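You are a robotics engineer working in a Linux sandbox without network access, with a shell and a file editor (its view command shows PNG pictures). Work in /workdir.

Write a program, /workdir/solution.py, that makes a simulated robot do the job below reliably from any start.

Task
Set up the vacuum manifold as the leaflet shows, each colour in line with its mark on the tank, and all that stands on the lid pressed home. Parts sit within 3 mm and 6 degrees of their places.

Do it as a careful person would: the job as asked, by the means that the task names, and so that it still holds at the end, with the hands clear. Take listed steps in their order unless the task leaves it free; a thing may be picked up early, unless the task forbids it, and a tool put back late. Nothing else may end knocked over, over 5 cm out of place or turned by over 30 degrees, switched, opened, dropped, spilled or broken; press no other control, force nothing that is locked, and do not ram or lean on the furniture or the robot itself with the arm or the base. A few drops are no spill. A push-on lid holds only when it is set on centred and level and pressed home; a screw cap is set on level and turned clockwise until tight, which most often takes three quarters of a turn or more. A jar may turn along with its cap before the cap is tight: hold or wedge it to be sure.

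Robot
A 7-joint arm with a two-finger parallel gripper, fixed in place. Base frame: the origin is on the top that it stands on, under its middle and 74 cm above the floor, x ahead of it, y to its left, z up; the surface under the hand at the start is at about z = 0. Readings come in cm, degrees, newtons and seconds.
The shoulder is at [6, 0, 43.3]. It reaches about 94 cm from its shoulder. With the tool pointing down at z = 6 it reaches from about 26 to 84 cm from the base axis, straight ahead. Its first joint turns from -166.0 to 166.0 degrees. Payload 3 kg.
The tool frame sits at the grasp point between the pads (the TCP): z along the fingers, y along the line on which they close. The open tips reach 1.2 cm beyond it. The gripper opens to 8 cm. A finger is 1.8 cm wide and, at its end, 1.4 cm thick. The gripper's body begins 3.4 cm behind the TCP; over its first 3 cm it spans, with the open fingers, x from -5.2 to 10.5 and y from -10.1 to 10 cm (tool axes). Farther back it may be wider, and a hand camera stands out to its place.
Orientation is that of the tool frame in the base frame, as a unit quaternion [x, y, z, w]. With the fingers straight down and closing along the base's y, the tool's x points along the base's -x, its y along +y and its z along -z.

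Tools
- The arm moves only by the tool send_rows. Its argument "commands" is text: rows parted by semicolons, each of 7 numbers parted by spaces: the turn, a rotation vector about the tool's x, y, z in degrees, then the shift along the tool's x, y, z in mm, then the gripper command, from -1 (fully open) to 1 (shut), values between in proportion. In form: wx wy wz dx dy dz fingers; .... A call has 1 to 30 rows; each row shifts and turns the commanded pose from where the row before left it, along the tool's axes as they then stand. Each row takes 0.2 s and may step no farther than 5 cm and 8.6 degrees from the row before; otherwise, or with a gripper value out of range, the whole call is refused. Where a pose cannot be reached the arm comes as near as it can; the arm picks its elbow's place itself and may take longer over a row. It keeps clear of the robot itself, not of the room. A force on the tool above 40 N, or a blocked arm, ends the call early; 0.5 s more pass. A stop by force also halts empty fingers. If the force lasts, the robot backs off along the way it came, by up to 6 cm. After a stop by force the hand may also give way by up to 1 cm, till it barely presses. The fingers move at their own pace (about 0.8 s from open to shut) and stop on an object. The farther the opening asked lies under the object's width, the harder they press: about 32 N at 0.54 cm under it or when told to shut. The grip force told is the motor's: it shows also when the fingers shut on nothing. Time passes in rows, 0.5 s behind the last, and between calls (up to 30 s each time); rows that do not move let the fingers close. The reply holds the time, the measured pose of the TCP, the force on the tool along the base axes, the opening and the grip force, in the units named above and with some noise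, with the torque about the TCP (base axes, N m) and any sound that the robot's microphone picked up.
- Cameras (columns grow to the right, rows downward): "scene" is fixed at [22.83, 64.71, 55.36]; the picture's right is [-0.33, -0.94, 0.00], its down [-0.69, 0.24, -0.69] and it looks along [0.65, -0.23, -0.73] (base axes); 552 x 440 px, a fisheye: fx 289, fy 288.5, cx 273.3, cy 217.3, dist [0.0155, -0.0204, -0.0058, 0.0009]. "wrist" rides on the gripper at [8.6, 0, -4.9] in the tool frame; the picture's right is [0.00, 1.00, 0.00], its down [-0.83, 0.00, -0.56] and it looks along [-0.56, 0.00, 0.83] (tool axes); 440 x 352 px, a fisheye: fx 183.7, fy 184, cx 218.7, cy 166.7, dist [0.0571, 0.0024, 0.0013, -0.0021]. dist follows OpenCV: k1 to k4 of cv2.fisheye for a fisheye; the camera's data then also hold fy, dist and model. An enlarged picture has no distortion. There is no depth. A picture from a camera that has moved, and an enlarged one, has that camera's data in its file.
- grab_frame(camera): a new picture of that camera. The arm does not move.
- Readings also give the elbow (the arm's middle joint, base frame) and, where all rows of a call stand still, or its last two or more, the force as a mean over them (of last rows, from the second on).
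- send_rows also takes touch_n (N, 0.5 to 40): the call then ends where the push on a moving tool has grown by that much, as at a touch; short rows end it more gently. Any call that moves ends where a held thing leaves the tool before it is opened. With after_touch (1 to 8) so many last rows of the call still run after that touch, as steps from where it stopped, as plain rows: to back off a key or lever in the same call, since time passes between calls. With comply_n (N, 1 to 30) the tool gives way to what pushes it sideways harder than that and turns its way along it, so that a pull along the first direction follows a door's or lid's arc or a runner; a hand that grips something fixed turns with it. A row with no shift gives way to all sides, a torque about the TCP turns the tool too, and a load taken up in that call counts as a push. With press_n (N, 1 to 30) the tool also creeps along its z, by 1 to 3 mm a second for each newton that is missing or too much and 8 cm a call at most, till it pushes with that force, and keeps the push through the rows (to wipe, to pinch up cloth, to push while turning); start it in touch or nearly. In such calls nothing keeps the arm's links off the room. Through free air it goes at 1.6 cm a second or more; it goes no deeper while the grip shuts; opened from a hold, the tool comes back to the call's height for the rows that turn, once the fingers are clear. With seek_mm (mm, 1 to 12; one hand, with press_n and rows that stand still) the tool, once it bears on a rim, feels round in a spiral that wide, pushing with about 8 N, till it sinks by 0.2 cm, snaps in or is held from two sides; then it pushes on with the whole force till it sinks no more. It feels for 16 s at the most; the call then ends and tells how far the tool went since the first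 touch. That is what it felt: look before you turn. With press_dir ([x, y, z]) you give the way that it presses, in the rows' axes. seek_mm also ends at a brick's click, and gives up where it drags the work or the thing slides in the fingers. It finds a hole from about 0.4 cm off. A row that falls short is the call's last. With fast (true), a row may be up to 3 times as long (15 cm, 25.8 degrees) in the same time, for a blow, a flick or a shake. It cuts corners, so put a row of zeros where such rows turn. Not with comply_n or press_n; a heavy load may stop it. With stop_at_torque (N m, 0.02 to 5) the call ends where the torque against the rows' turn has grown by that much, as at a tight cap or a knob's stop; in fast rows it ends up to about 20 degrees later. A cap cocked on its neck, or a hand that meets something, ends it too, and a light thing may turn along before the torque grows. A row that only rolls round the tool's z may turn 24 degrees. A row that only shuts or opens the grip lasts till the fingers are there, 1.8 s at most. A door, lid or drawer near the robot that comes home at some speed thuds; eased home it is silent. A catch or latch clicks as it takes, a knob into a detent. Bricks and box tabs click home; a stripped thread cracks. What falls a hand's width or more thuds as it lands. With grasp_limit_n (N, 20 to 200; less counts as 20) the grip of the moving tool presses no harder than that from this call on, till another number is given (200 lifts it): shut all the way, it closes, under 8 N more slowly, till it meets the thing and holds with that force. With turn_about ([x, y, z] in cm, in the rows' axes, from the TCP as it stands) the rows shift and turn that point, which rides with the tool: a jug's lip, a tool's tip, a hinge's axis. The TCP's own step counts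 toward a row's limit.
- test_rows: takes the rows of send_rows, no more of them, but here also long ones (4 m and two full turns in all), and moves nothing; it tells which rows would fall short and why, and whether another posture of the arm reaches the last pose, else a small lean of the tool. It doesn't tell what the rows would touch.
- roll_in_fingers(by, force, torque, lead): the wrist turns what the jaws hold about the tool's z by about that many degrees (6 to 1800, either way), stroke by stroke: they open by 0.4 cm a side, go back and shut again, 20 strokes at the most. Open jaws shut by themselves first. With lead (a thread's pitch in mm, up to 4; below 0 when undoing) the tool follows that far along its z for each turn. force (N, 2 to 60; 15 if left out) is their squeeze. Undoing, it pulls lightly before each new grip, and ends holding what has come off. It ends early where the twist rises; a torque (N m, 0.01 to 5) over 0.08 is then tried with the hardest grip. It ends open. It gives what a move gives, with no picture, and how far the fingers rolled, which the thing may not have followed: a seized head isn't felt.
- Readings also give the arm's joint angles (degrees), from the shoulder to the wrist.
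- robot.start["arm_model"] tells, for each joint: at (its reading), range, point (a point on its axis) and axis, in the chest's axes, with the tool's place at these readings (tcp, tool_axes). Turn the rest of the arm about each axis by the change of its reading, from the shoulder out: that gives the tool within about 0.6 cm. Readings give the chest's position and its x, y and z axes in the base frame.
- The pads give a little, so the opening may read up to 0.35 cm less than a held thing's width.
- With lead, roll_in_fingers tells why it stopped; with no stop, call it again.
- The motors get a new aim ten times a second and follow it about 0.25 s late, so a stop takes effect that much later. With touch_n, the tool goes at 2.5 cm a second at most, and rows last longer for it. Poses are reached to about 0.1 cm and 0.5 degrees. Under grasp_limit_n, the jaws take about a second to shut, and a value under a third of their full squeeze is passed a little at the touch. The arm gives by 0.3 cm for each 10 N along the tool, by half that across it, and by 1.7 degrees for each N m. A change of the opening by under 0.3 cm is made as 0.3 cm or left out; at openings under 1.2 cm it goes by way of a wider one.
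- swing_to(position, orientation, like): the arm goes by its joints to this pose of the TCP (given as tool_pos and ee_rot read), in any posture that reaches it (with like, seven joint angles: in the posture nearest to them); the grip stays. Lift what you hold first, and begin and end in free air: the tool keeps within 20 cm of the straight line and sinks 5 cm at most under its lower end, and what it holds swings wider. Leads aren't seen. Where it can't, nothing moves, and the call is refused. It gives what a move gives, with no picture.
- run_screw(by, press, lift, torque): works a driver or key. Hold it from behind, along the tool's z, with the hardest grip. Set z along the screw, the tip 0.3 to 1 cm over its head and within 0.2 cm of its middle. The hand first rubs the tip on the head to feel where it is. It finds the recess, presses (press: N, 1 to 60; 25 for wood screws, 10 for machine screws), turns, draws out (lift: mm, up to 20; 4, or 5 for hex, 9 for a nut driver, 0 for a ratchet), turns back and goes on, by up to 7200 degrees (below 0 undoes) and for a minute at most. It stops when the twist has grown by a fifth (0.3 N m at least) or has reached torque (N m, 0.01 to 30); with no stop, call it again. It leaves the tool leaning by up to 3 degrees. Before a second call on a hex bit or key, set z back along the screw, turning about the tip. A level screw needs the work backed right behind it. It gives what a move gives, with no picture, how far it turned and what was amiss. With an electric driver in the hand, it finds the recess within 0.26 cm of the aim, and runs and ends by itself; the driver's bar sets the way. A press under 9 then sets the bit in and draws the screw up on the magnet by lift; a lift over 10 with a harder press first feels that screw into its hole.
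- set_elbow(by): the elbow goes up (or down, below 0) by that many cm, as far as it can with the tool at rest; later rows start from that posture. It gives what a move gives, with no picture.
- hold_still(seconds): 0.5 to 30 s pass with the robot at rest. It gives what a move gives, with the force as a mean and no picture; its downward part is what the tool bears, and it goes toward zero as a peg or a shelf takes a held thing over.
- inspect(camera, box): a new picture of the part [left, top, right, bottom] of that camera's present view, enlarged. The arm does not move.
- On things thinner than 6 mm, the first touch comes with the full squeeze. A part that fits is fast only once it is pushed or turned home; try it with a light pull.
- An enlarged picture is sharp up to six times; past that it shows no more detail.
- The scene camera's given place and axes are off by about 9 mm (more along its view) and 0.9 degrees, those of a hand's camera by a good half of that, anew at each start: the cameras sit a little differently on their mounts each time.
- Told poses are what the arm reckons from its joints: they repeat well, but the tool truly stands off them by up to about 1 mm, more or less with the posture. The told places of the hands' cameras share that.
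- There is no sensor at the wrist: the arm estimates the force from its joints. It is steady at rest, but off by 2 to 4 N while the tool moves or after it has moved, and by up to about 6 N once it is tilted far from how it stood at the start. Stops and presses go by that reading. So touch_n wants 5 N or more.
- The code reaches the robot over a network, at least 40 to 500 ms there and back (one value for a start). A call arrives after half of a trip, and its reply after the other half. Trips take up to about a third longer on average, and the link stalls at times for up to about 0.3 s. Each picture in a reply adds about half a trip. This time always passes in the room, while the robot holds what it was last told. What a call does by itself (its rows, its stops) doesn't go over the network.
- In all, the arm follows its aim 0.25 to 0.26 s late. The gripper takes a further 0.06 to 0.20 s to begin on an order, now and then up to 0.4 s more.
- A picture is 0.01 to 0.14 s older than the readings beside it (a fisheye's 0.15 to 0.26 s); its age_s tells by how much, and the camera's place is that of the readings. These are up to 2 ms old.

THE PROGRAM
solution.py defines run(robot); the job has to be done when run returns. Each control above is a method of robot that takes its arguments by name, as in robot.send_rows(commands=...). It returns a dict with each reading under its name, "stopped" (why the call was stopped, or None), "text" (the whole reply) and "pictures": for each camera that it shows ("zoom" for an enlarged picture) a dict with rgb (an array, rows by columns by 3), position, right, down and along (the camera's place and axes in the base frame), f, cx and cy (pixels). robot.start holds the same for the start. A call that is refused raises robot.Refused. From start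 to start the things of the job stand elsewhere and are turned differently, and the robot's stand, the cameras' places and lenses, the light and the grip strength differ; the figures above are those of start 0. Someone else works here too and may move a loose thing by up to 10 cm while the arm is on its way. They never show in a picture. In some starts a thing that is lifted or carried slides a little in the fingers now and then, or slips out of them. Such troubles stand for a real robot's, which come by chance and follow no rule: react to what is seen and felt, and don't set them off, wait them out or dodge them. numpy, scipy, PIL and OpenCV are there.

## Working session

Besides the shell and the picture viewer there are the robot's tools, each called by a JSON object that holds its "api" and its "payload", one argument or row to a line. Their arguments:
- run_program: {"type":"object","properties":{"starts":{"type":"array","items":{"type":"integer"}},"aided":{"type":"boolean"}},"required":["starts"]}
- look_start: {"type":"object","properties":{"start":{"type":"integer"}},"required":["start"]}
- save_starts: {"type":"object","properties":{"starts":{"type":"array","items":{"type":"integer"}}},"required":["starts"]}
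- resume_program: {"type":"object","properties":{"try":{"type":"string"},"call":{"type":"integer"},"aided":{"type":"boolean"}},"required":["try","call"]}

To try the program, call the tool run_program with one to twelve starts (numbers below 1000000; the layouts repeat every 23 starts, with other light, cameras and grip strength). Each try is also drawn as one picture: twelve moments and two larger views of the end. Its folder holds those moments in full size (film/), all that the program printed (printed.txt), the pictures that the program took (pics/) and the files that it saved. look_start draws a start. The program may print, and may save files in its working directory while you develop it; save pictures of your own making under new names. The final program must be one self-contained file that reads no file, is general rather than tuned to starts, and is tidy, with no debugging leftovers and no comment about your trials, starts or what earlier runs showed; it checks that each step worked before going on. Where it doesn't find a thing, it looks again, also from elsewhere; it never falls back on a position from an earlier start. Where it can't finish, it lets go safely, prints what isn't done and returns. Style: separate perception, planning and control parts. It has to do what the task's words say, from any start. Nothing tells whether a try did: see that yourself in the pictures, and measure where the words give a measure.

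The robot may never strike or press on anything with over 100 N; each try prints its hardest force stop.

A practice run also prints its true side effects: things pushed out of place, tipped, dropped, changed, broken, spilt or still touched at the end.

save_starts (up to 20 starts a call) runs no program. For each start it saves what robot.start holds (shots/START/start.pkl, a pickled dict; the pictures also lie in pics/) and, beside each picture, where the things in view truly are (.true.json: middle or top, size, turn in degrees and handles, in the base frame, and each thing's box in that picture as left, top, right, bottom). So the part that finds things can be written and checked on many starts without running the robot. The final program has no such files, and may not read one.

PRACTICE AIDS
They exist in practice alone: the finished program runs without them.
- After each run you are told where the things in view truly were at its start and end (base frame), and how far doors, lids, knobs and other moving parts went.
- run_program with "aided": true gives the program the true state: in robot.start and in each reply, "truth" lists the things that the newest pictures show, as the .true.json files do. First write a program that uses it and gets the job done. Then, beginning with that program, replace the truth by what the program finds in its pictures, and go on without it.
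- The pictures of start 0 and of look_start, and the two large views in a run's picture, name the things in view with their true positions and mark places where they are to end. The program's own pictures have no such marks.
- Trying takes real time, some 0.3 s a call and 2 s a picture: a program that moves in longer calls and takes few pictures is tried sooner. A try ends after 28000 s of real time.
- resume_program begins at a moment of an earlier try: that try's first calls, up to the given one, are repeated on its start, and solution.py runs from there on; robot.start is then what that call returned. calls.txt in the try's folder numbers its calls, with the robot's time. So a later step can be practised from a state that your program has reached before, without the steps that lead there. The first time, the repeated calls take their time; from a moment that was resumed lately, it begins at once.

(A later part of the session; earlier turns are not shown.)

```bash
cd /workdir; cat src/c_percept.py; cat dev/t_lie.py dev/t_plan.py dev/x_slip.py dev/hooks.py
```

```text
# ======================================================================================
# Perception
# ======================================================================================

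class Picture:
    """One picture of the hand camera, with the camera's told pose and its lens.

    The riders are the blocks of the hand, and of what it held, when it was taken.
    """

    def __init__(self, data, riders=()):
        self.data, self.riders = data, list(riders)
        self.image = cv2.GaussianBlur(data["rgb"].astype(np.float32), (0, 0), 0.8)
        self.told = shift(*data["position"])
        axes = np.array([data["right"], data["down"], data["along"]]).T
        self.told[:3, :3] = Rotation.from_matrix(axes).as_matrix()

    def project(self, points):
        """The pixels of points given in the camera's frame."""
        lens = self.data
        if "dist" in lens:
            radius = np.hypot(points[:, 0], points[:, 1]) + 1e-9
            angle = np.minimum(np.arctan2(radius, points[:, 2]), 1.5)
            scale = angle * np.polyval([*lens["dist"][::-1], 1], angle ** 2) / radius
        else:
            scale = 1 / np.maximum(points[:, 2], 1e-3)
        focal = [lens["f"], lens.get("fy", lens["f"])]
        return points[:, :2] * scale[:, None] * focal + [lens["cx"], lens["cy"]]

    def shows(self, pixels, border=4):
        rows, columns = self.image.shape[:2]
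        inside = ((pixels > border) & (pixels < [columns - border - 1, rows - border - 1])).all(1)
        if "dist" in self.data:
            off_centre = np.linalg.norm(pixels - [self.data["cx"], self.data["cy"]], axis=1)
            inside &= off_centre < 1.15 * self.data["f"]
        return inside

    def sample(self, pixels):
        """The colours at an array of pixels that has two leading axes."""
        return cv2.remap(self.image, pixels.astype(np.float32), None, cv2.INTER_LINEAR,
                         borderMode=cv2.BORDER_REPLICATE)


def unhidden(points, eye, blocks):
    free = np.ones(len(points), bool)
    for block in blocks:
        if not block.clear:
            free &= ~block.hides(points, eye)
    return free


# strength: the contrast of each edge, in units of the least that counts as an edge.
Edges = namedtuple("Edges", "points pixels normals strength")


def edge_directions(project, points, tangents, outward):
    """The directions along edges and out across them, as a projection shows them."""
    along, out = (project(points + 0.02 * way) - project(points) for way in (tangents, outward))
    along /= np.linalg.norm(along, axis=1, keepdims=True) + 1e-12
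    normals = along[:, ::-1] * [1, -1]
    return along, normals * np.sign((normals * out).sum(1, keepdims=True))


def find_edges(picture, outline, blocks, in_camera, reach):
    """Looks for each visible sample's edge within so many pixels of where it should be."""
    eye = invert(in_camera)[:3, 3]
    samples = outline.seen_from(eye)
    pixels = picture.project(apply(in_camera, samples.points))
    visible = picture.shows(pixels) & unhidden(samples.points, eye, blocks)
    if not visible.any():
        return Edges(np.zeros((0, 3)), np.zeros((0, 2)), np.zeros((0, 2)), np.zeros(0))
    points, tangents, outward, tones = (column[visible] for column in samples)
    pixels = pixels[visible]
    along, normals = edge_directions(lambda moved: picture.project(apply(in_camera, moved)),
                                     points, tangents, outward)
    offsets = np.arange(-reach - 1.5, reach + 1.6, 0.5)
    across = pixels[:, None] + offsets[:, None] * normals[:, None]
    colours = sum(picture.sample(across + k * along[:, None]) for k in (-1.5, 0, 1.5)) / 3
    change = colours[:, :-2] - colours[:, 2:]
    fall = np.where(tones.any(1, keepdims=True), (change * tones[:, None]).sum(2),
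                    0.6 * np.linalg.norm(change, axis=2))
    before, middle, after = fall[:, :-2], fall[:, 1:-1], fall[:, 2:]
    peaks = np.where((middle >= before) & (middle > after), middle, 0)
    best = (peaks * np.exp(-0.5 * (offsets[2:-2] / reach) ** 2)).argmax(1)
    pick = np.arange(len(points)), best
    curve = np.minimum(before[pick] - 2 * middle[pick] + after[pick], -1e-6)
    offset = offsets[2:-2][best] + np.clip(0.25 * (before[pick] - after[pick]) / curve, -.25, .25)
    floor = 1.0 + 0.012 * colours.mean((1, 2))
    return Edges(points, pixels + offset[:, None] * normals, normals, peaks[pick] / floor)


Sight = namedtuple("Sight", "picture outline blocks in_camera")
Fit = namedtuple("Fit", "values support count")


def fit_edges(sights, spread, reaches):
    """Finds the values for which the outlines lie on the pictures' edges.

    Each sight's in_camera(values) is its thing's pose in the camera's frame; spread says
    how far from zero each value may be. The support is the share of the visible edges that
    agree, counted apart for the thing's x and y, whichever is the less.
    """
    spread = np.r_[spread, 0.5]
    values = np.zeros(len(spread))

    def misses(values, edges):
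        return np.concatenate([
            ((sight.picture.project(apply(sight.in_camera(values), seen.points)) - seen.pixels)
             * seen.normals).sum(1) for sight, seen in zip(sights, edges)]) + values[-1]

    for reach in reaches:
        edges = [find_edges(*sight[:3], sight.in_camera(values), reach) for sight in sights]
        found = np.concatenate([seen.strength > 1 for seen in edges])
        if found.sum() < 8:
            return Fit(values[:-1], 0.0, 0)
        miss = misses(values, edges)
        slopes = np.array([misses(values + 1e-3 * unit, edges) - miss
                           for unit in np.eye(len(values))]).T / 1e-3
        step = np.zeros(len(values))
        for scale in np.geomspace(reach, max(0.5, reach / 6), 10):
            weights = found / (1 + ((miss + slopes @ step) / scale) ** 2) / (2 * scale) ** 2
            normal = slopes.T @ (weights[:, None] * slopes) + np.diag(spread ** -2.0)
            step = -np.linalg.solve(normal, slopes.T @ (weights * miss) + values / spread ** 2)
        values = values + step
    tolerance = np.concatenate([np.full(len(seen.points), 0.9 + sight.picture.data["f"] / 700)
                                for sight, seen in zip(sights, edges)])
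    agree = found & (np.abs(miss + slopes @ step) < tolerance)
    pull = slopes[:, :2] ** 2 * np.concatenate([
        (apply(sight.in_camera(values), seen.points) ** 2).sum(1, keepdims=True)
        / sight.picture.data["f"] ** 2 for sight, seen in zip(sights, edges)])
    support = (pull[agree].sum(0) / (pull.sum(0) + 0.04 * pull.sum() + 1e-9)).min()
    return Fit(values[:-1], support, int(agree.sum()))


def edge_maps(picture, camera, grid, tones):
    """For each tone and each of 16 directions, how plainly it falls off on a level grid."""
    in_camera = apply(invert(camera), grid.reshape(-1, 3))
    pixels = picture.project(in_camera)
    shown = (picture.shows(pixels) & (in_camera[:, 2] > 0)).reshape(grid.shape[:2])
    plane = picture.sample(pixels.reshape(*grid.shape[:2], 2))
    floor = 0.2 * cv2.blur(plane.mean(2), (3, 3)) + 6
    cross, maps = cv2.getStructuringElement(cv2.MORPH_CROSS, (3, 3)), {}
    for tone in tones:
        channel = plane @ np.float32(tone if any(tone) else TONES["light"])
        dx, dy = (cv2.Sobel(channel, -1, *order, scale=-0.25) for order in ((1, 0), (0, 1)))
        gain = shown / (np.hypot(dx, dy) + floor)
        falls = [(dx * np.cos(way) + dy * np.sin(way)) * gain for way in np.arange(16) * np.pi / 8]
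        maps[tone] = [cv2.dilate(np.float32(fall if any(tone) else abs(fall)), cross)
                      for fall in falls]
    return maps


def search_plane(picture, camera, outline, centre, level, radius, count):
    """The likeliest upright poses of an outline round a centre, best first.

    The picture is laid flat at the level over the centre at which most of the edges lie.
    """
    def flat(points):
        rays = apply(shift(yaw=yaw), points) - eye
        return eye[:2] + rays[:, :2] * (level - eye[2]) / rays[:, 2:]

    eye, large = camera[:3, 3] - centre, np.abs(outline.rows[:, 0]).max() > 8
    cell, margin, turn = (0.4, 33, 3) if large else (0.16, 40, 8)
    size = 2 * int(radius / cell) + 1
    line = (np.arange(size + 2 * margin) - size // 2 - margin) * cell
    grid = np.stack(np.meshgrid(line, line, [level]), -1)[:, :, 0] + centre
    maps = edge_maps(picture, camera, grid, set(map(tuple, outline.rows[:, 3])))
    best, best_yaw = np.full((size, size), -1, "f"), np.zeros((size, size))
    for yaw in range(0, 360, turn):
        samples = outline.seen_from(apply(shift(yaw=-yaw), eye))
        cells = np.rint(flat(samples.points) / cell).astype(int) + margin
        x, y = edge_directions(flat, *samples[:3])[1].T
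        score = np.zeros((size, size), "f")
        for (x, y), way, tone in zip(cells, np.rint(np.arctan2(y, x) * 8 / np.pi), samples.tones):
            score += maps[tuple(tone)][int(way)][y:y + size, x:x + size]
        best_yaw[score > best] = yaw
        np.maximum(best, score, out=best)
    poses = []
    for _ in range(count):
        row, column = np.unravel_index(best.argmax(), best.shape)
        poses.append(shift(*grid[row + margin, column + margin, :2], centre[2],
                           best_yaw[row, column]))
        cv2.circle(best, (int(column), int(row)), 6, -1, -1)
    return poses


def colour_shares(picture, camera, points):
    """For each of the kit's colours, the share of the points that show it."""
    pixels = picture.project(apply(invert(camera), points))
    hue, saturation, value = cv2.cvtColor(picture.sample(pixels[None]), cv2.COLOR_RGB2HSV)[0].T
    vivid = picture.shows(pixels) & (saturation > 0.5) & (value > 20)
    return {colour: np.mean(vivid & (np.abs(wrapped(hue - middle)) < width))
            for (colour, middle), width in zip(HUES.items(), (20, 16, 45, 35))}


class Eye:
    """The hand camera: takes pictures and fits the models to them."""

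    def __init__(self, robot, arm, bench):
        self.robot, self.arm, self.bench = robot, arm, bench
        self.lens = Picture(robot.start["pictures"]["wrist"])
        self.in_hand = invert(arm.pose) @ self.lens.told
        self.mount = np.eye(4)

    def camera(self, picture):
        return picture.told @ self.mount

    def hand_blocks(self):
        return [block.placed(self.arm.pose)
                for block in HAND_BODY[:1] + finger_blocks(self.arm.opening)]

    def _riders(self):
        return self.hand_blocks() + [block for held in self.bench.held() for block in held.blocks()]

    def _picture(self, reply, name):
        self.arm.listen(reply)
        return Picture(reply["pictures"][name], self._riders())

    def _aim_at(self, hand, points):
        """The pixels of points with the hand at a pose, and the nearest that can be enlarged."""
        pixels = self.lens.project(apply(invert(hand @ self.in_hand @ self.mount), points))
        centre = np.array([self.lens.data["cx"], self.lens.data["cy"]])
        return pixels, np.clip(pixels, centre - [180, 152], centre + [180, 125])

    def would_show(self, hand, points):
        """The share of the points that a picture would show past the hand and its load."""
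        pixels, inside = self._aim_at(hand, points)
        blocks = [block.placed(hand @ invert(self.arm.pose)) for block in self._riders()]
        return np.mean((pixels == inside).all(1)
                       & unhidden(points, (hand @ self.in_hand)[:3, 3], blocks))

    def wide(self):
        return self._picture(self.robot.grab_frame(camera="wrist"), "wrist")

    def zoom(self, points):
        """An enlarged picture that takes in the points, as far as the lens allows."""
        pixels = self._aim_at(self.arm.pose, points)[1]
        box = [int(side) for side in (*(pixels.min(0) - 8), *(pixels.max(0) + 9))]
        return self._picture(self.robot.inspect(camera="wrist", box=box), "zoom")

    def zoom_at(self, point, radius):
        return self.zoom(Block(shift(*point), [radius, radius, 1.0]).corners())

    def fit(self, pictures, outline, pose, blocks, spread, reach, pivot=None):
        """The pose near the given one that suits the pictures, and how well it does.

        The spread is given along and about the axes of the pivot, the reach in cm.
        """
        def sight(picture):
            to_camera = invert(self.camera(picture)) @ pivot
            hiding = [block.placed(invert(pose)) for block in blocks + picture.riders]
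            return Sight(picture, outline, hiding, lambda values: to_camera @ nudge(values) @ rest)

        pivot = pose if pivot is None else pivot
        rest = invert(pivot) @ pose
        distance = np.linalg.norm((self.camera(pictures[-1]) - pivot)[:3, 3])
        first = max(3.0, reach * pictures[-1].data["f"] / distance)
        reaches = [first, *np.geomspace(first, 2.5, 2 + int(np.log2(first / 2.5) * 1.5)), 2.5]
        fit = fit_edges([sight(picture) for picture in pictures], spread, reaches)
        return pivot @ nudge(fit.values) @ rest, fit

    def sweep(self, picture, outline, poses, blocks, reach):
        """Of many poses, the one at which the most edges show within a reach, given in cm."""
        def score(pose):
            hiding = [block.placed(invert(pose)) for block in blocks]
            edges = find_edges(picture, outline, hiding, invert(camera) @ pose, pixels)
            return (edges.strength / (edges.strength + 10)).sum() / (len(edges.points) + 8)

        camera = self.camera(picture)
        distance = np.linalg.norm(camera[:3, 3] - apply(poses[0], outline.rows[:, 0].mean(0)))
        pixels = max(1.5, round(reach * picture.data["f"] / distance))
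        return max(poses, key=score)

    def search(self, picture, outline, level, blocks, centre, radius, count):
        """Poses of a thing that stands anywhere round a centre, at its height, best first."""
        poses = search_plane(picture, self.camera(picture), outline, centre, level, radius, count)
        return sorted((self.fit([picture], outline, pose, blocks, [2, 2, 0.3, 0.02, 0.02, 5], 0.6)
                       for pose in poses), key=lambda result: -result[1].support)

    def calibrate(self, pictures, tank):
        """Works out how the camera sits on its mount from pictures of the tank's rim."""
        def sight(picture):
            blocks = self.bench.blocks([tank]) + picture.riders
            return Sight(picture, tank.outline, [block.placed(invert(pose)) for block in blocks],
                         lambda values: invert(picture.told @ mount @ nudge(values[3:9]))
                         @ pose @ shift(values[0], values[1], 0, values[2]))

        pose, mount = at_height(tank.pose, 0), self.mount
        fit = fit_edges([sight(picture) for picture in pictures],
                        [1, 1, 2, .6, .6, .6, .8, .8, .8], [16, 16, 12, 8, 6, 4, 3, 2.5, 2.5])
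        if fit.support < 0.7:
            return False
        self.mount = mount @ nudge(fit.values[3:9])
< truncated lines 294-301 >
...random.default_rng(int(B[1])); S=collections.defaultdict(collections.Counter)
for i in eval(B[0]):
    b=world(i); P=Planner(b)
    for th,h,seat in steps(b):
        tg=h.pose@seat
        if th.small and th.kind is not GAUGE and rng.random()<float(B[2]):
            home=(th.holder,th.seat); o=th.pose; tray=th.holder
            for _ in range(200):
                xy=o[:2,3]+rng.normal(size=2)*3; loc=apply(invert(tray.pose),[*xy,0])
                on=abs(loc[0])<9.5 and abs(loc[1])<4.7
                th.put(shift(*xy,TRAY_TOP*on,rng.uniform(0,360))@postures(th)[-1].part_pose); 
                axis=apply(th.pose,[[0,0,z] for z in np.linspace(0.8,th.kind.height-.3,8)])
                if clearance(axis,b.blocks([th]))>th.kind.width/2-0.02: break
            th.toppled=True; k=th.kind; target=o if k is VIAL else tg
            skin=hand_skin(k.width+OPENING_TO_TAKE); oth=b.blocks([th])
            pick=sorted({l for l,hd,p in grips(th) if awkwardness(th.pose@hand_pose(p,hd[0],l),0,skin,oth)<np.inf})
            res='nopick'
            if pick:
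                res='noplace'
                if P.holds(th,target,False):
                    res='noway'
                    try: g=P.grasp(th,target); res='ok'
                    except Stuck: pass
            S[k.name][res]+=1
            if res!='ok' and len(B)>3: print(i,th.name,res,'r %.0f'%to_polar(th.pose)[0],'on' if on else 'off',pick)
            th.toppled=False
        th.put(tg,h)
for k,v in S.items(): print(k,dict(v))
import sys,pickle,time,json; sys.path.insert(0,'/workdir/dev')
exec(''.join(open(f'/workdir/src/{n}.py').read() for n in ('a_base','b_models','c_percept','d_plan')))
np.set_printoptions(precision=0,suppress=True,linewidth=200)
def tr(i):
    t={}
    for c in ('scene','wrist'):
        for x in json.load(open(f'/workdir/shots/{i}/pics/000_{c}.true.json'))['things']: t[x['name']]=x
    f=lambda n,d: shift(*t[n]['centre'][:2],0,t[n]['yaw'])@shift(*d)
    return dict(tank=f('manifold tank',[-1.05,0]),carrier=f('vial carrier',[0,0]),lid=f('manifold lid',[0,0]),trayA=f('red vial',[-2.5,-2.75]),trayB=f('red cartridge',[-7.5,-2.75]))
def world(i):
    T=tr(i); b=Bench()
    b.tank.put(T['tank']); b.carrier.put(T['carrier']); b.lid.put(T['lid'])
    for k,plan,cols in (('trayA','vial tray','yellow blue red green green red blue yellow'.split()),('trayB','cartridge tray','blue yellow green red'.split()+[None]*3)):
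        t=make_tray(); t.put(T[k]); b.things.append(t)
        for (kind,seat),c in zip([(k,s) for k,ss in TRAY_PLANS[plan].items() for s in ss],cols):
            p=make_part(kind,c); p.holder,p.seat=t,seat; b.things.append(p)
    return b
def steps(b):
    yield b.carrier,b.tank,shift(z=TANK_FLOOR)
    for c,x in STATIONS.items(): yield b.parts(VIAL,c)[0],b.carrier,shift(x,0,CARRIER_FLOOR)
    yield b.lid,b.tank,shift(z=TANK_RIM-LID_SPIGOT)
    yield b.parts(GAUGE)[0],b.lid,shift(z=SOCKET_TOP-GAUGE.entry)
    for s,x in zip(b.parts(STOPPER),END_PORTS): yield s,b.lid,shift(x,0,PORT_TOP-.8)
    for c,x in STATIONS.items(): yield b.parts(TAP,c)[0],b.lid,shift(x,0,PORT_TOP-.8)
    for c,x in STATIONS.items(): yield b.parts(CARTRIDGE,c)[0],b.parts(TAP,c)[0],shift(0,0,3.0)
if __name__=='__main__':
  for i in eval(sys.argv[1]):
    d=pickle.load(open(f'/workdir/shots/{i}/start.pkl','rb')); b=world(i); P=Planner(b); out='%2d'%i; t0=time.time(); last=from_polar(50,0,27)
    for th,h,seat in steps(b):
        try:
            g=P.grasp(th,h.pose@seat); pol=to_polar(th.pose@g.hand); c,tg=P.placing(th,g.hand,h.pose@seat)
            side=[np.linalg.norm((w-th.pose@g.hand)[:2,3]) for w in (g.way_in[0],g.way_out[-1])]
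            top=at_height(tg@g.hand,HIGHWAY)
            bad=sum(not reachable(p) for p in sum(route(last,g.way_in[0])+route(g.way_out[-1],top),[])); last=top
            cl=clearance(apply(th.pose@g.hand,hand_skin(th.kind.width+1.2)),b.blocks([th])); cl2=clearance(apply(tg@g.hand,hand_skin(th.kind.width+.55)),b.blocks([th]))
            if pol[4] or abs(pol[3])>90 or max(side)>.1 or bad or min(cl,cl2)<.2 or len(sys.argv)>2:
                if abs(pol[4])>.1 or abs(pol[3])>90 or max(side)>.1 or bad or min(cl,cl2)<.2 or len(sys.argv)>2:
                    out+='\n    %-16s r%.0f tw%.0f>%.0f lean%.0f side %.0f/%.0f cl %.2f/%.2f %s'%(th.name,pol[0],pol[3],to_polar(top)[3],pol[4],*side,cl,cl2,'BAD%d'%bad if bad else '')
        except Stuck as e: out+='\n    STUCK '+th.name; tg=h.pose@seat
        th.put(tg,h)
    print(out,' %.0fs'%(time.time()-t0),flush=True)


_rng = np.random.default_rng(int(time.time() * 1000) % 100000)
SLIP = dict(armed=None)
P_SLIP = dict(carrier=.4, lid=.4, vial=.4, gauge=.5, stopper=.35, tap=.3, cartridge=.5)

@wrap(Arm, "_send")
def _(old, self, steps, **options):
    held = DEV["job"].bench.held() if DEV["job"] else []
    if SLIP["armed"] and held and self.gripped and not options and len(steps) > 4:
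        if SLIP["armed"] == "travel": SLIP["armed"] = "now"
        else:
            SLIP["armed"] = None
            k = _rng.integers(3, min(len(steps), 11)); old(self, steps[:k])
            at = self.pose; g = self.gripped; self.set_fingers(held[0].kind.width + 0.6)
            old(self, steps[k:k + 3] + [np.zeros(6)] * 2); self.aim = self.pose
            self.open_to(0); self.gripped = g
            event("SLIP", held[0].name, "at", at[:3, 3]); self._check_grip(); return None
    return old(self, steps, **options)

def where(thing):
    T = DEV["truth"]; T = T["things"] if isinstance(T, dict) else T
    return [(t["centre"], t["tilt"], t["yaw"]) for t in T if thing.name in t["name"]]

@wrap(Lookout, "find")
def _(old, self, thing, seats):
    n = DEV["n"]
    old(self, thing, seats)
    event("FOUND", thing.name, "on", getattr(thing.holder, "name", None), "toppled", thing.toppled, thing.pose[:3, 3], "tilt %.0f" % tilt_of(thing.pose), "calls", DEV["n"] - n)
    if thing.kind:
        t = true_of(thing)
        event("   err", t and (np.array(t["centre"]) - apply(thing.pose, CENTRES[thing.kind.name]), t["tilt"]))

def _slip_run(self):
    self.lookout.survey()
    for thing, holder, seat in leaflet_steps(self.bench):
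        if holder.kind and holder.root() is not self.bench.tank: continue
        SLIP["armed"] = ("now" if _rng.random() < .75 else "travel") if _rng.random() < P_SLIP[thing.kind.name] else None
        if thing.kind is LID and SLIP["armed"]: SLIP["armed"] = "now"
        tried = SLIP["armed"]
        try:
            self.carry_out(thing, holder, seat)
            if tried: event("RECOVERED", thing.name)
        except (Stuck, Trouble, self.arm.robot.Refused) as e:
            event("GAVE UP", thing.name, e, where(thing)); SLIP["armed"] = None
            self.arm.knocks = 0; self.snaps_due = self.arm.snaps
            try: self.withdraw()
            except (Stuck, Trouble) as e: event("withdraw", e)
            if not thing.small: break
            if thing.holder is None and thing.pose[2, 3] > 4: thing.put(None); self.bench.things.remove(thing)
    self.withdraw()
Job.run = _slip_run


# ---------------------------------------------------------------- DEV HOOKS
import pickle, time, traceback, builtins, sys
np.set_printoptions(precision=2, suppress=True, linewidth=220)
DEV = dict(log=[], n=0, truth=None, job=None, t0=time.process_time(), w0=time.time(), txt=[], F=None, events=[])


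def _say(*a):
    DEV["txt"].append("[%d %.0f] " % (DEV["n"], DEV.get("t", 0)) + " ".join(str(x) for x in a))


def print(*a):
    _say("PRINT", *a); DEV["events"].append("%d %s" % (DEV["n"], " ".join(str(x) for x in a)[:160]))


def event(*a):
    _say("EVENT", *a); DEV["events"].append("%d %s" % (DEV["n"], " ".join(str(x) for x in a)[:160]))


class Spy:
    def __init__(s, robot):
        s.r = robot; s.start = robot.start; s.Refused = robot.Refused

    def __getattr__(s, name):
        f = getattr(s.r, name)

        def call(**kw):
            r = f(**kw); DEV["n"] += 1; DEV["t"] = r.get("time_s", DEV.get("t", 0)); DEV["F"] = r.get("wrist_force", DEV["F"])
            if r.get("truth"): DEV["truth"] = r["truth"]
            extra = [l for l in r["text"].split("\n") if l and l.split(":")[0] not in (
                "time_s", "tool_pos", "ee_rot", "wrist_force", "torque", "opening", "finger_force", "joint angles", "elbow",
                "chest position", "chest axes", "stops so far")]
            if name == "send_rows":
                extra = [l.split("; the commanded")[0][:200] for l in extra if not (l.startswith("ran") or "mean" in l or l.startswith("joints allow"))]
                extra = [l.replace("the force on the tool changed by as much as was asked", "TOUCH") for l in extra]
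                if extra or "press_n" in kw: _say("      ~", kw.get("press_n", ""), extra, r["tool_pos"], "F", r["wrist_force"], "op", r["opening"])
                for l in extra:
                    if "limit" in l or "pop" in l or "thud" in l or "left" in l or "reach" in l or "blocked" in l: event(l[:70], r["joint angles"])
            elif name == "swing_to": _say("SWING", DEV.get("J"), r["joint angles"], np.array(r["tool_pos"]) - kw["position"], r["stopped"])
            if "joint angles" in r: DEV["J"] = r["joint angles"]
            if name != "send_rows" and "heard" in r["text"]: event(name, [l for l in extra if "heard" in l])
            return r
        return call


def wrap(cls, name):
    old = getattr(cls, name)
    def deco(f):
        setattr(cls, name, lambda self, *a, **k: f(old, self, *a, **k))
    return deco


def keep(tag, pictures, eye, outline, pose0, pose, blocks, sup, name="", **more):
    p = pictures[-1]
    pack = lambda bl: [(b.pose, b.half, b.rounding, b.clear) for b in bl]
    DEV["log"].append(dict(tag="%d %s" % (DEV["n"], tag), pic=p.data, mount=eye.mount, outline=outline.rows, tubes=outline.tubes, pose0=pose0, pose=pose,
                           blocks=pack(blocks + p.riders), nriders=len(p.riders), hand=eye.arm.pose, sup=sup, truth=DEV["truth"], name=name, **more))


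@wrap(Eye, "fit")
def _(old, self, pictures, outline, pose, blocks, spread, reach, pivot=None):
    new, f = old(self, pictures, outline, pose, blocks, spread, reach, pivot)
    if "dist" not in pictures[-1].data and sys._getframe(2).f_code.co_name != "<genexpr>":
        who = sys._getframe(2); th = who.f_locals.get("thing") or who.f_locals.get("part"); tag = "%s %s" % (who.f_code.co_name, th.name if th else "")
        _say("   fit", tag, "sup %.2f n %d" % (f.support, f.count), f.values)
        keep(tag, pictures, self, outline, pose, new, blocks, f.support, th.name if th else "", spread=spread, reach=reach, pivot=pivot)
    return new, f


@wrap(Eye, "sweep")
def _(old, self, picture, outline, poses, blocks, reach):
    new = old(self, picture, outline, poses, blocks, reach)
    who = sys._getframe(2); th = who.f_locals.get("thing")
    if who.f_code.co_name == "see_held":
        keep("sweep " + th.name, [picture], self, outline, th.pose, new, blocks, 0, th.name)
    return new


@wrap(Eye, "calibrate")
def _(old, self, pictures, tank):
    ok = old(self, pictures, tank)
    _say("calibrate", ok, step_between(np.eye(4), self.mount), tank.pose[:3, 3], yaw_of(tank.pose))
    if not ok: event("calibration failed")
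    return ok


@wrap(Planner, "grasp")
def _(old, self, thing, *a, **k):
    g = old(self, thing, *a, **k)
    _say("GRASP", thing.name, to_polar(thing.pose @ g.hand), "ways", len(g.way_in), len(g.way_out))
    return g


CENTRES = dict(carrier=(0, 0, 3.2), vial=(0, 0, 2.9), lid=(0, 0, 1.9), gauge=(0, 0, 1.85), stopper=(0, 0, 1.25), tap=(0, -.3, 1.9), cartridge=(0, 0, 3.3))


def true_of(thing, far=3):
    T = DEV["truth"]
    if not T: return None
    T = T["things"] if isinstance(T, dict) else T
    me = apply(thing.pose, CENTRES[thing.kind.name])
    c = [t for t in T if thing.name in t["name"] and np.linalg.norm(me - t["centre"]) < far]
    return min(c, key=lambda t: np.linalg.norm(me - t["centre"])) if c else None


def report(thing, tag):
    t = true_of(thing)
    if t:
        d = (np.array(t["centre"]) - apply(thing.pose, CENTRES[thing.kind.name])) @ DEV["job"].arm.pose[:3, :3]
        dy = wrapped(t["yaw"] - yaw_of(thing.pose))
        bad = np.abs(d).max() > 0.25 or abs(t["tilt"] - tilt_of(thing.pose)) > 2 or (thing.kind.keyed and abs(dy) > 2.5)
        (event if bad else _say)("   TRUE", tag, thing.name, d, "yaw %.1f tilt %s/%.1f" % (dy, t["tilt"], tilt_of(thing.pose)))


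@wrap(Lookout, "locate_held")
def _(old, self, thing, *a):
    seat = thing.seat.copy()
    r = old(self, thing, *a)
    new = thing.seat; thing.seat = seat; report(thing, "held"); thing.seat = new
    if not np.allclose(new, seat):
        report(thing, "held-after"); d = step_between(seat, new)
        if np.abs(d[:3]).max() > .2 or thing.kind not in (LID, CARRIER): event("slid", thing.name, d)
    return r


@wrap(Lookout, "see_held")
def _(old, self, thing, seat, *a, **k):
    r = old(self, thing, seat, *a, **k)
    _say("   SEE", sys._getframe(2).f_code.co_name, thing.name, "step", step_between(np.eye(4), r @ invert(seat)), "foot", (r - seat)[:3, 3])
    return r


@wrap(Lookout, "stands_right")
def _(old, self, thing, *a):
    r = old(self, thing, *a); report(thing, "seated")
    if not r: event("not right", thing.name, DEV["txt"][-2 if DEV["truth"] else -1].split("sup")[-1])
    return r


@wrap(Lookout, "read_turn")
def _(old, self, thing):
    old(self, thing); _say("TURN", thing.name, "%.1f" % yaw_of(thing.seat)); report(thing, "turn")


@wrap(Job, "lower")
def _(old, self, thing, home):
    kind = thing.kind; _say("   lower", kind.name, "home", home[:3, 3]); n = DEV["n"]
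    r = old(self, thing, home)
    _say("   LOWERED", kind.name, r, (self.arm.pose - home)[:3, 3], DEV["F"])
    if DEV["n"] - n > 2: event("sought", kind.name, r, (self.arm.pose - home)[:3, 3])
    return r


for _n in ("twist",):
    @wrap(Job, _n)
    def _(old, self, thing, *a, _n=_n):
        event(_n, thing.name, *["%.1f" % x for x in a]); return old(self, thing, *a)


@wrap(Job, "press_on")
def _(old, self, thing):
    n = self.arm.snaps; old(self, thing)
    (_say if self.arm.snaps > n and thing.kind in POINTERS else event)("press_on", thing.name, self.arm.snaps - n)


@wrap(Job, "__init__")
def _(old, self, robot):
    old(self, robot); DEV["job"] = self


_run = run


def run(robot):
    try:
        _run(Spy(robot))
    except Exception:
        _say(traceback.format_exc()); DEV["events"].append(traceback.format_exc()[-600:])
    for t in DEV["job"].bench.things:
        if t.holder is None and t.pose is not None: _say("END", t.name, t.pose[:3, 3], "%.1f" % yaw_of(t.pose))
    pickle.dump(DEV["log"], open("log.pkl", "wb"))
    _say("cpu %.0f wall %.0f snaps %d" % (time.process_time() - DEV["t0"], time.time() - DEV["w0"], DEV["job"].arm.snaps))
    open("log.txt", "w").write("\n".join(DEV["txt"]) + "\n"); open("events.txt", "w").write("\n".join(DEV["events"]) + "\n")
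    builtins.print("snaps", DEV["job"].arm.snaps, "events", len(DEV["events"]))
```

```bash
cd /workdir; ls; ls runs 2>/dev/null | tail -40; grep -rh "FOUND\|GAVE UP\|RECOVERED\|SLIP" --include=events.txt . | cut -c1-150 | head -120
```

```text
dev
pics
runs
shots
solution.py
src
src_old
src_old2
src_old3
src_old4
src_old5
src_old6
start0
v
024_start39
024_start41
024_start42
024_start43
024_start44
024_start45
024_start46
024_start47
025_start107
025_start38
026_start38
027_start38
028_start219
028_start222
028_start38
029_start34
029_start38
029_start39
029_start41
029_start43
029_start44
029_start46
029_start48
029_start49
029_start50
029_start51
029_start52
030_start49
031_start52
031_start53
031_start54
031_start55
031_start56
031_start57
031_start58
031_start59
031_start60
031_start62
031_start63
031_start64
82 SLIP green vial at [63.35 -2.45 13.8 ]
88 FOUND green vial on vial tray toppled False [63.42 -2.49  0.44] tilt 0 calls 6
105 RECOVERED green vial
132 SLIP lid at [ 21.45 -20.9   12.06]
137 FOUND lid on None toppled False [ 21.39 -21.1    0.  ] tilt 0 calls 5
156 RECOVERED lid
168 SLIP gauge at [51.74 -7.1  27.14]
281 GAVE UP gauge the gauge has fallen and is nowhere to be seen []
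441 SLIP red cartridge at [32.33  3.15 14.21]
461 FOUND red cartridge on None toppled True [32.14  2.83  2.71] tilt 90 calls 20
617 GAVE UP red cartridge the red cartridge has fallen and is nowhere to be seen [([63.3, -16.1, 10.4], 90, -62.0)]
627 SLIP yellow cartridge at [36.16 -1.85 16.25]
646 FOUND yellow cartridge on None toppled True [36.27 -2.56  2.7 ] tilt 89 calls 19
646 GAVE UP yellow cartridge there is no free way to the yellow cartridge [([39.4, -1.7, 2.6], 89, 106.0)]
676 SLIP blue cartridge at [ 45.46 -13.83  27.  ]
697 FOUND blue cartridge on None toppled True [ 43.75 -26.97   0.89] tilt 88 calls 21
725 GAVE UP blue cartridge the blue cartridge could not be put in its place [([41.2, -29.2, 0.9], 88, 133.0)]
94 SLIP green vial at [50.6  35.51 27.02]
151 FOUND green vial on None toppled False [50.31 34.25  0.18] tilt 0 calls 57
168 RECOVERED green vial
213 SLIP gauge at [21.15 25.97 10.83]
254 FOUND gauge on None toppled False [21.98 26.92  0.34] tilt 6 calls 41
335 GAVE UP gauge the gauge has fallen and is nowhere to be seen [([50.3, 26.9, 13.0], 39, 139.0)]
382 SLIP red tap at [60.78 59.33 15.13]
405 FOUND red tap on None toppled True [61.15 59.41  2.69] tilt 90 calls 23
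405 GAVE UP red tap there is no free way to the red tap [([62.2, 61.1, 2.5], 90, -42.0)]
415 SLIP yellow tap at [52.37 54.15 21.  ]
535 GAVE UP yellow tap the yellow tap has fallen and is nowhere to be seen [([49.1, 53.1, 1.9], 138, 42.0)]
650 SLIP blue cartridge at [34.47 31.96 24.29]
665 FOUND blue cartridge on None toppled True [35.49 35.1   1.1 ] tilt 89 calls 15
665 GAVE UP blue cartridge there is no free way to the blue cartridge [([38.8, 35.3, 0.8], 89, 91.0)]
30 SLIP carrier at [ 65.62 -11.61  26.93]
40 GAVE UP carrier the carrier is nowhere to be seen [([65.7, -7.5, 2.8], 106, 162.0)]
31 SLIP carrier at [70.06 46.05  6.94]
35 FOUND carrier on None toppled False [69.98 45.92  0.  ] tilt 0 calls 4
53 RECOVERED carrier
80 SLIP yellow vial at [54.67 31.69 27.12]
256 GAVE UP yellow vial the yellow vial has fallen and is nowhere to be seen [([53.0, 33.0, 9.2], 60, -153.0)]
283 SLIP blue vial at [56.06 50.62 11.03]
289 FOUND blue vial on vial tray toppled False [56.11 50.61  0.44] tilt 0 calls 6
309 RECOVERED blue vial
389 SLIP stopper at [28.88 31.49  4.91]
395 FOUND stopper on cartridge tray toppled False [29.01 31.47  1.04] tilt 0 calls 6
415 RECOVERED stopper
427 SLIP stopper at [43.49 19.8  26.95]
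441 FOUND stopper on None toppled True [40.57 24.96  0.88] tilt 90 calls 14
441 GAVE UP stopper there is no free way to the stopper [([57.2, 33.7, 11.1], 0, -176.0)]
578 SLIP red cartridge at [51.8  30.48 27.03]
592 FOUND red cartridge on None toppled True [40.35 40.24  0.88] tilt 88 calls 14
608 GAVE UP red cartridge the red cartridge could not be put in its place [([56.5, 35.5, 31.9], 4, -14.0)]
622 SLIP yellow cartridge at [29.92 24.14 10.87]
647 FOUND yellow cartridge on None toppled True [29.92 24.09  2.74] tilt 89 calls 25
647 GAVE UP yellow cartridge there is no free way to the yellow cartridge [([27.1, 22.4, 2.6], 89, -61.0)]
656 SLIP green cartridge at [26.64 20.28  8.17]
663 FOUND green cartridge on cartridge tray toppled False [26.83 20.26  1.02] tilt 0 calls 7
683 RECOVERED green cartridge
691 SLIP blue cartridge at [33.19 27.98 21.58]
698 FOUND blue cartridge on cartridge tray toppled False [33.21 27.9   1.  ] tilt 0 calls 7
718 RECOVERED blue cartridge
145 SLIP gauge at [30.68 15.93 13.84]
173 FOUND gauge on None toppled False [30.37 15.75  1.86] tilt 3 calls 28
224 RECOVERED gauge
271 SLIP red tap at [74.19 13.83 24.08]
293 FOUND red tap on None toppled True [73.93 14.1   2.55] tilt 90 calls 22
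293 GAVE UP red tap there is no free way to the red tap [([72.3, 13.2, 2.5], 90, 127.0)]
330 SLIP green tap at [79.17 14.64 12.15]
351 FOUND green tap on None toppled True [79.25 14.75  2.68] tilt 90 calls 21
351 GAVE UP green tap there is no free way to the green tap [([80.7, 16.0, 2.5], 90, -57.0)]
392 SLIP yellow cartridge at [50.62  3.71 27.05]
406 FOUND yellow cartridge on None toppled True [54.31  1.11  0.97] tilt 89 calls 14
421 RECOVERED yellow cartridge
66 SLIP yellow vial at [ 43.96 -44.24  26.85]
221 GAVE UP yellow vial the yellow vial has fallen and is nowhere to be seen [([43.4, -44.3, 11.5], 0, 99.0)]
231 SLIP green vial at [ 51.74 -36.39  24.41]
343 FOUND green vial on None toppled False [ 52.12 -35.56  -0.  ] tilt 5 calls 112
362 RECOVERED green vial
372 SLIP blue vial at [ 31.29 -36.41  26.92]
520 GAVE UP blue vial the blue vial has fallen and is nowhere to be seen [([31.5, -36.2, 4.8], 16, 94.0)]
768 GAVE UP blue tap the blue tap has fallen and is nowhere to be seen [([26.9, -36.6, 10.2], 90, -152.0)]
776 SLIP red cartridge at [ 32.68 -17.52  24.35]
795 FOUND red cartridge on None toppled True [ 23.1  -22.21   0.94] tilt 89 calls 19
814 GAVE UP red cartridge the red cartridge could not be put in its place [([44.1, -46.0, 34.2], 9, -112.0)]
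829 SLIP yellow cartridge at [ 38.24 -44.07  26.95]
878 FOUND yellow cartridge on None toppled True [ 53.29 -33.39   2.83] tilt 90 calls 49
895 FOUND yellow cartridge on None toppled True [ 48.87 -37.92   2.76] tilt 89 calls 12
912 RECOVERED yellow cartridge
942 SLIP blue cartridge at [ 41.19 -29.87  24.34]
963 FOUND blue cartridge on None toppled True [ 39.97 -35.53   0.38] tilt 79 calls 21
963 GAVE UP blue cartridge there is no free way to the blue cartridge [([37.2, -33.8, 1.1], 82, 125.0)]
```

```bash
cd /workdir; cat dev/show.sh; cat dev/v3.py; head -12 dev/t_lie.py
```

```text
#!/bin/bash
f=/workdir/runs/$1/log.txt; [ -f $f ] || f=/workdir/runs/$1/printed.txt
awk -v a=$2 -v b=$3 '{n=$1; gsub(/\[/,"",n); if ($0 ~ /^\[/) cur=n+0; if (cur>=a && cur<=b) print}' $f | sed "s/'stops so far: [0-9]*, the hardest at [0-9]* N',* *//; s/; the commanded pose.*'\]/]/" | grep -v "send_rows \[\]" | cut -c1-${4:-175}
import sys; A=sys.argv[1:]; sys.argv=sys.argv[:1]
exec(open('/workdir/dev/view.py').read().split("if __name__")[0])
ims=[];lab=[]
for spec in A[0].split():
    run,calls=spec.split(':'); L=load(run)
    for c in calls.split(','):
      for i,l in enumerate(L):
        if l['tag'].startswith(c.replace('_',' ')+' ') or l['tag']==c.replace('_',' '):
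            ims.append(draw(*unpack(l),l['pose'],l['pose0'],gain=float(A[3]) if len(A)>3 else 1)); lab.append('%s %d %s %.2f'%(run[4:],i,l['tag'],l['sup']))
mont(ims,int(A[1]),int(A[2]),labels=lab)
import sys; B=sys.argv[1:]; sys.argv=sys.argv[:1]
exec(open('/workdir/dev/t_plan.py').read().split("if __name__")[0])
import collections
rng=np.random.default_rng(int(B[1])); S=collections.defaultdict(collections.Counter)
for i in eval(B[0]):
    b=world(i); P=Planner(b)
    for th,h,seat in steps(b):
        tg=h.pose@seat
        if th.small and th.kind is not GAUGE and rng.random()<float(B[2]):
            home=(th.holder,th.seat); o=th.pose; tray=th.holder
            for _ in range(200):
                xy=o[:2,3]+rng.normal(size=2)*3; loc=apply(invert(tray.pose),[*xy,0])
```

```bash
cd /workdir; cat runs/031_start59/events.txt; cat runs/031_start64/events.txt; ls runs/031_start59 runs/031_start59/film; grep -rl "SLIP" --include=events.txt runs
```

```text
42 sought carrier False [-0.07 -0.03  7.4 ]
43 Trying again, because the carrier did not go in.
202 slid stopper [ 0.03  0.03 -0.15  0.76 -0.76 -0.  ]
225 slid stopper [-0.   -0.   -0.19  0.22 -0.06 -0.  ]
298 heard: thud [36.0, 17.7, 4.9, 120.8, -2.5, 41.6, 5.5]
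298 stopped in row 4: the held thing left the tool [36.0, 17.7, 4.9, 120.8, -2.5, 41.6, 5.5]
298 Trying again, because it slipped out of the fingers.
308 Stopped, because there is no free way to the green tap. Not in place: green tap, blue tap, red cartridge, yellow cartridge, green cartridge, blue cartridge.
88 slid green vial [ 0.02 -0.   -0.14  0.   -0.15  0.  ]
265 heard: thud [-39.6, 14.3, 0.9, 126.0, 0.1, 39.7, 4.9]
265 stopped in row 4: the held thing left the tool [-39.6, 14.3, 0.9, 126.0, 0.1, 39.7, 4.9]
265 Trying again, because it slipped out of the fingers.
269 not right green tap  0.78 n 589 [ 0.   -0.    0.   -0.    0.    0.06]
279 Stopped, because there is no free way to the green tap. Not in place: green tap, blue tap, red cartridge, yellow cartridge, green cartridge, blue cartridge.
runs/031_start59:
calls.txt
events.txt
film
film.png
log.pkl
log.txt
pics
printed.txt
solution.py

runs/031_start59/film:
00_0s.png
01_27s.png
02_53s.png
03_80s.png
04_104s.png
05_130s.png
06_164s.png
07_208s.png
08_278s.png
09_347s.png
10_427s.png
11_516s.png
runs/017_start25/events.txt
runs/017_start28/events.txt
runs/017_start23/events.txt
runs/017_start27/events.txt
runs/017_start26/events.txt
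runs/017_start24/events.txt
```

```bash
cd /workdir; dev/show.sh 031_start59 296 312 200 | tail -32; dev/show.sh 031_start64 263 283 200 | tail -22; python3 dev/v3.py "031_start59:306,307,308 031_start64:278,279" 3 400 1.3
```

```text
[298 496]       ~  ['heard: thud', 'stopped in row 4: the held thing left the tool'] [49.79, 37.87, 26.9] F [0.0, -0.4, 1.0] op 0.0
[298 496] EVENT heard: thud [36.0, 17.7, 4.9, 120.8, -2.5, 41.6, 5.5]
[298 496] EVENT stopped in row 4: the held thing left the tool [36.0, 17.7, 4.9, 120.8, -2.5, 41.6, 5.5]
[298 496] PRINT Trying again, because it slipped out of the fingers.
[308 511]    fit confirm green tap sup 0.82 n 98 [-0.04  0.01  0.21 -0.    0.42  0.05]
[308 511]    fit confirm green tap sup 0.82 n 98 [ 0.   -0.    0.   -0.   -0.01  0.  ]
[308 511]    fit confirm green tap sup 0.82 n 98 [ -0.05   0.01   0.01  -0.   -14.49   0.04]
[308 511]    fit confirm green tap sup 0.82 n 98 [ 0.  -0.  -0.   0.  -0.1  0. ]
[308 511]    fit confirm green tap sup 0.83 n 98 [-0.05  0.   -0.02 -0.   20.24  0.08]
[308 511]    fit confirm green tap sup 0.82 n 98 [-0.    0.    0.   -0.    0.17 -0.03]
[308 511]    fit confirm green tap sup 0.83 n 98 [-0.27  0.   -0.22 -0.   45.08  0.11]
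[308 511]    fit confirm green tap sup 0.82 n 98 [-0.    0.    0.   -0.    0.34 -0.05]
[308 511]    fit confirm green tap sup 0.07 n 39 [ 0.   -0.    0.2   0.   -0.49 -0.01]
[308 511]    fit confirm green tap sup 0.07 n 39 [ 0.   -0.    0.    0.   -0.02 -0.01]
[308 511]    fit confirm green tap sup 0.08 n 37 [ -0.02  -0.     0.01   0.   -14.72  -0.02]
[308 511]    fit confirm green tap sup 0.09 n 38 [ 0.    0.    0.    0.   -0.27 -0.03]
[308 511]    fit confirm green tap sup 0.64 n 81 [-0.74 -0.01  0.22  0.   20.    0.05]
[308 511]    fit confirm green tap sup 0.65 n 82 [-0.    0.    0.   -0.    0.17 -0.01]
[308 511]    fit confirm green tap sup 0.67 n 81 [-0.79 -0.01  0.29  0.   44.6   0.04]
[308 511]    fit confirm green tap sup 0.65 n 82 [-0.01  0.    0.   -0.    0.68  0.04]
[308 511] PRINT Stopped, because there is no free way to the green tap. Not in place: green tap, blue tap, red cartridge, yellow cartridge, green cartridge, blue cartridge.
[309 514] SWING [24.8, 7.7, 16.3, 136.0, -3.2, 36.6, -95.9] [38.1, 7.4, 3.2, 136.1, -0.2, 36.6, -98.0] [-0.02  0.01  0.  ] None
[310 516] END tank [49.44 24.41 -0.02] -134.4
[310 516] END cartridge tray [27.04 23.81  0.07] -144.9
[310 516] END vial tray [49.62 46.8   0.07] -147.2
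[310 516] END green tap [41.1  33.16  0.89] -124.8
[310 516] cpu 76 wall 1087 snaps 5
[279 487]    fit confirm green tap sup 0.80 n 96 [ 0.01  0.01  0.18 -0.   -1.21 -0.22]
[279 487]    fit confirm green tap sup 0.73 n 92 [ 0.    0.   -0.    0.    0.03 -0.  ]
[279 487]    fit confirm green tap sup 0.66 n 89 [  0.01   0.01  -0.    -0.   -15.72  -0.1 ]
[279 487]    fit confirm green tap sup 0.84 n 98 [-0.    0.   -0.01 -0.   -0.67 -0.19]
[279 487]    fit confirm green tap sup 0.84 n 98 [-0.02  0.01 -0.07 -0.   18.49 -0.29]
[279 487]    fit confirm green tap sup 0.71 n 91 [ 0.   -0.    0.    0.    0.32  0.07]
[279 487]    fit confirm green tap sup 0.69 n 80 [-0.26  0.01 -0.29  0.   43.18 -0.19]
[279 487]    fit confirm green tap sup 0.82 n 97 [-0.02  0.    0.01  0.    0.57 -0.05]
[279 487]    fit confirm green tap sup 0.11 n 44 [ 0.05  0.    0.16 -0.   -1.72 -0.64]
[279 487]    fit confirm green tap sup 0.10 n 44 [ 0.   -0.   -0.    0.   -0.09 -0.05]
[279 487]    fit confirm green tap sup 0.08 n 37 [-0.1   0.05  0.06 -0.   -6.66 -3.87]
[279 487]    fit confirm green tap sup 0.13 n 45 [ 0.16 -0.04 -0.1   0.   -9.9   3.12]
[279 487]    fit confirm green tap sup 0.52 n 69 [-0.77 -0.01  0.23  0.   20.28  0.18]
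[279 487]    fit confirm green tap sup 0.52 n 69 [-0.01  0.   -0.    0.    0.27  0.01]
[279 487]    fit confirm green tap sup 0.48 n 62 [-0.61  0.01  0.2  -0.   35.45  3.56]
[279 487]    fit confirm green tap sup 0.52 n 69 [-0.25 -0.01 -0.04  0.    9.93 -2.95]
[279 487] PRINT Stopped, because there is no free way to the green tap. Not in place: green tap, blue tap, red cartridge, yellow cartridge, green cartridge, blue cartridge.
[280 491] END tank [ 40.47 -38.01   0.  ] 130.0
[280 491] END cartridge tray [ 43.32 -15.08  -0.  ] 103.7
[280 491] END vial tray [ 62.25 -33.01   0.05] 143.0
[280 491] END green tap [ 53.25 -33.6    0.84] 156.0
[280 491] cpu 69 wall 1054 snaps 5
```

View /workdir/v/a.png

```text
read_image /workdir/v/a.png failed: ret.returncode=1, ret.stderr=b'convert: the picture is 1200x4400 pixels; each side may be at most 4096\n'
```

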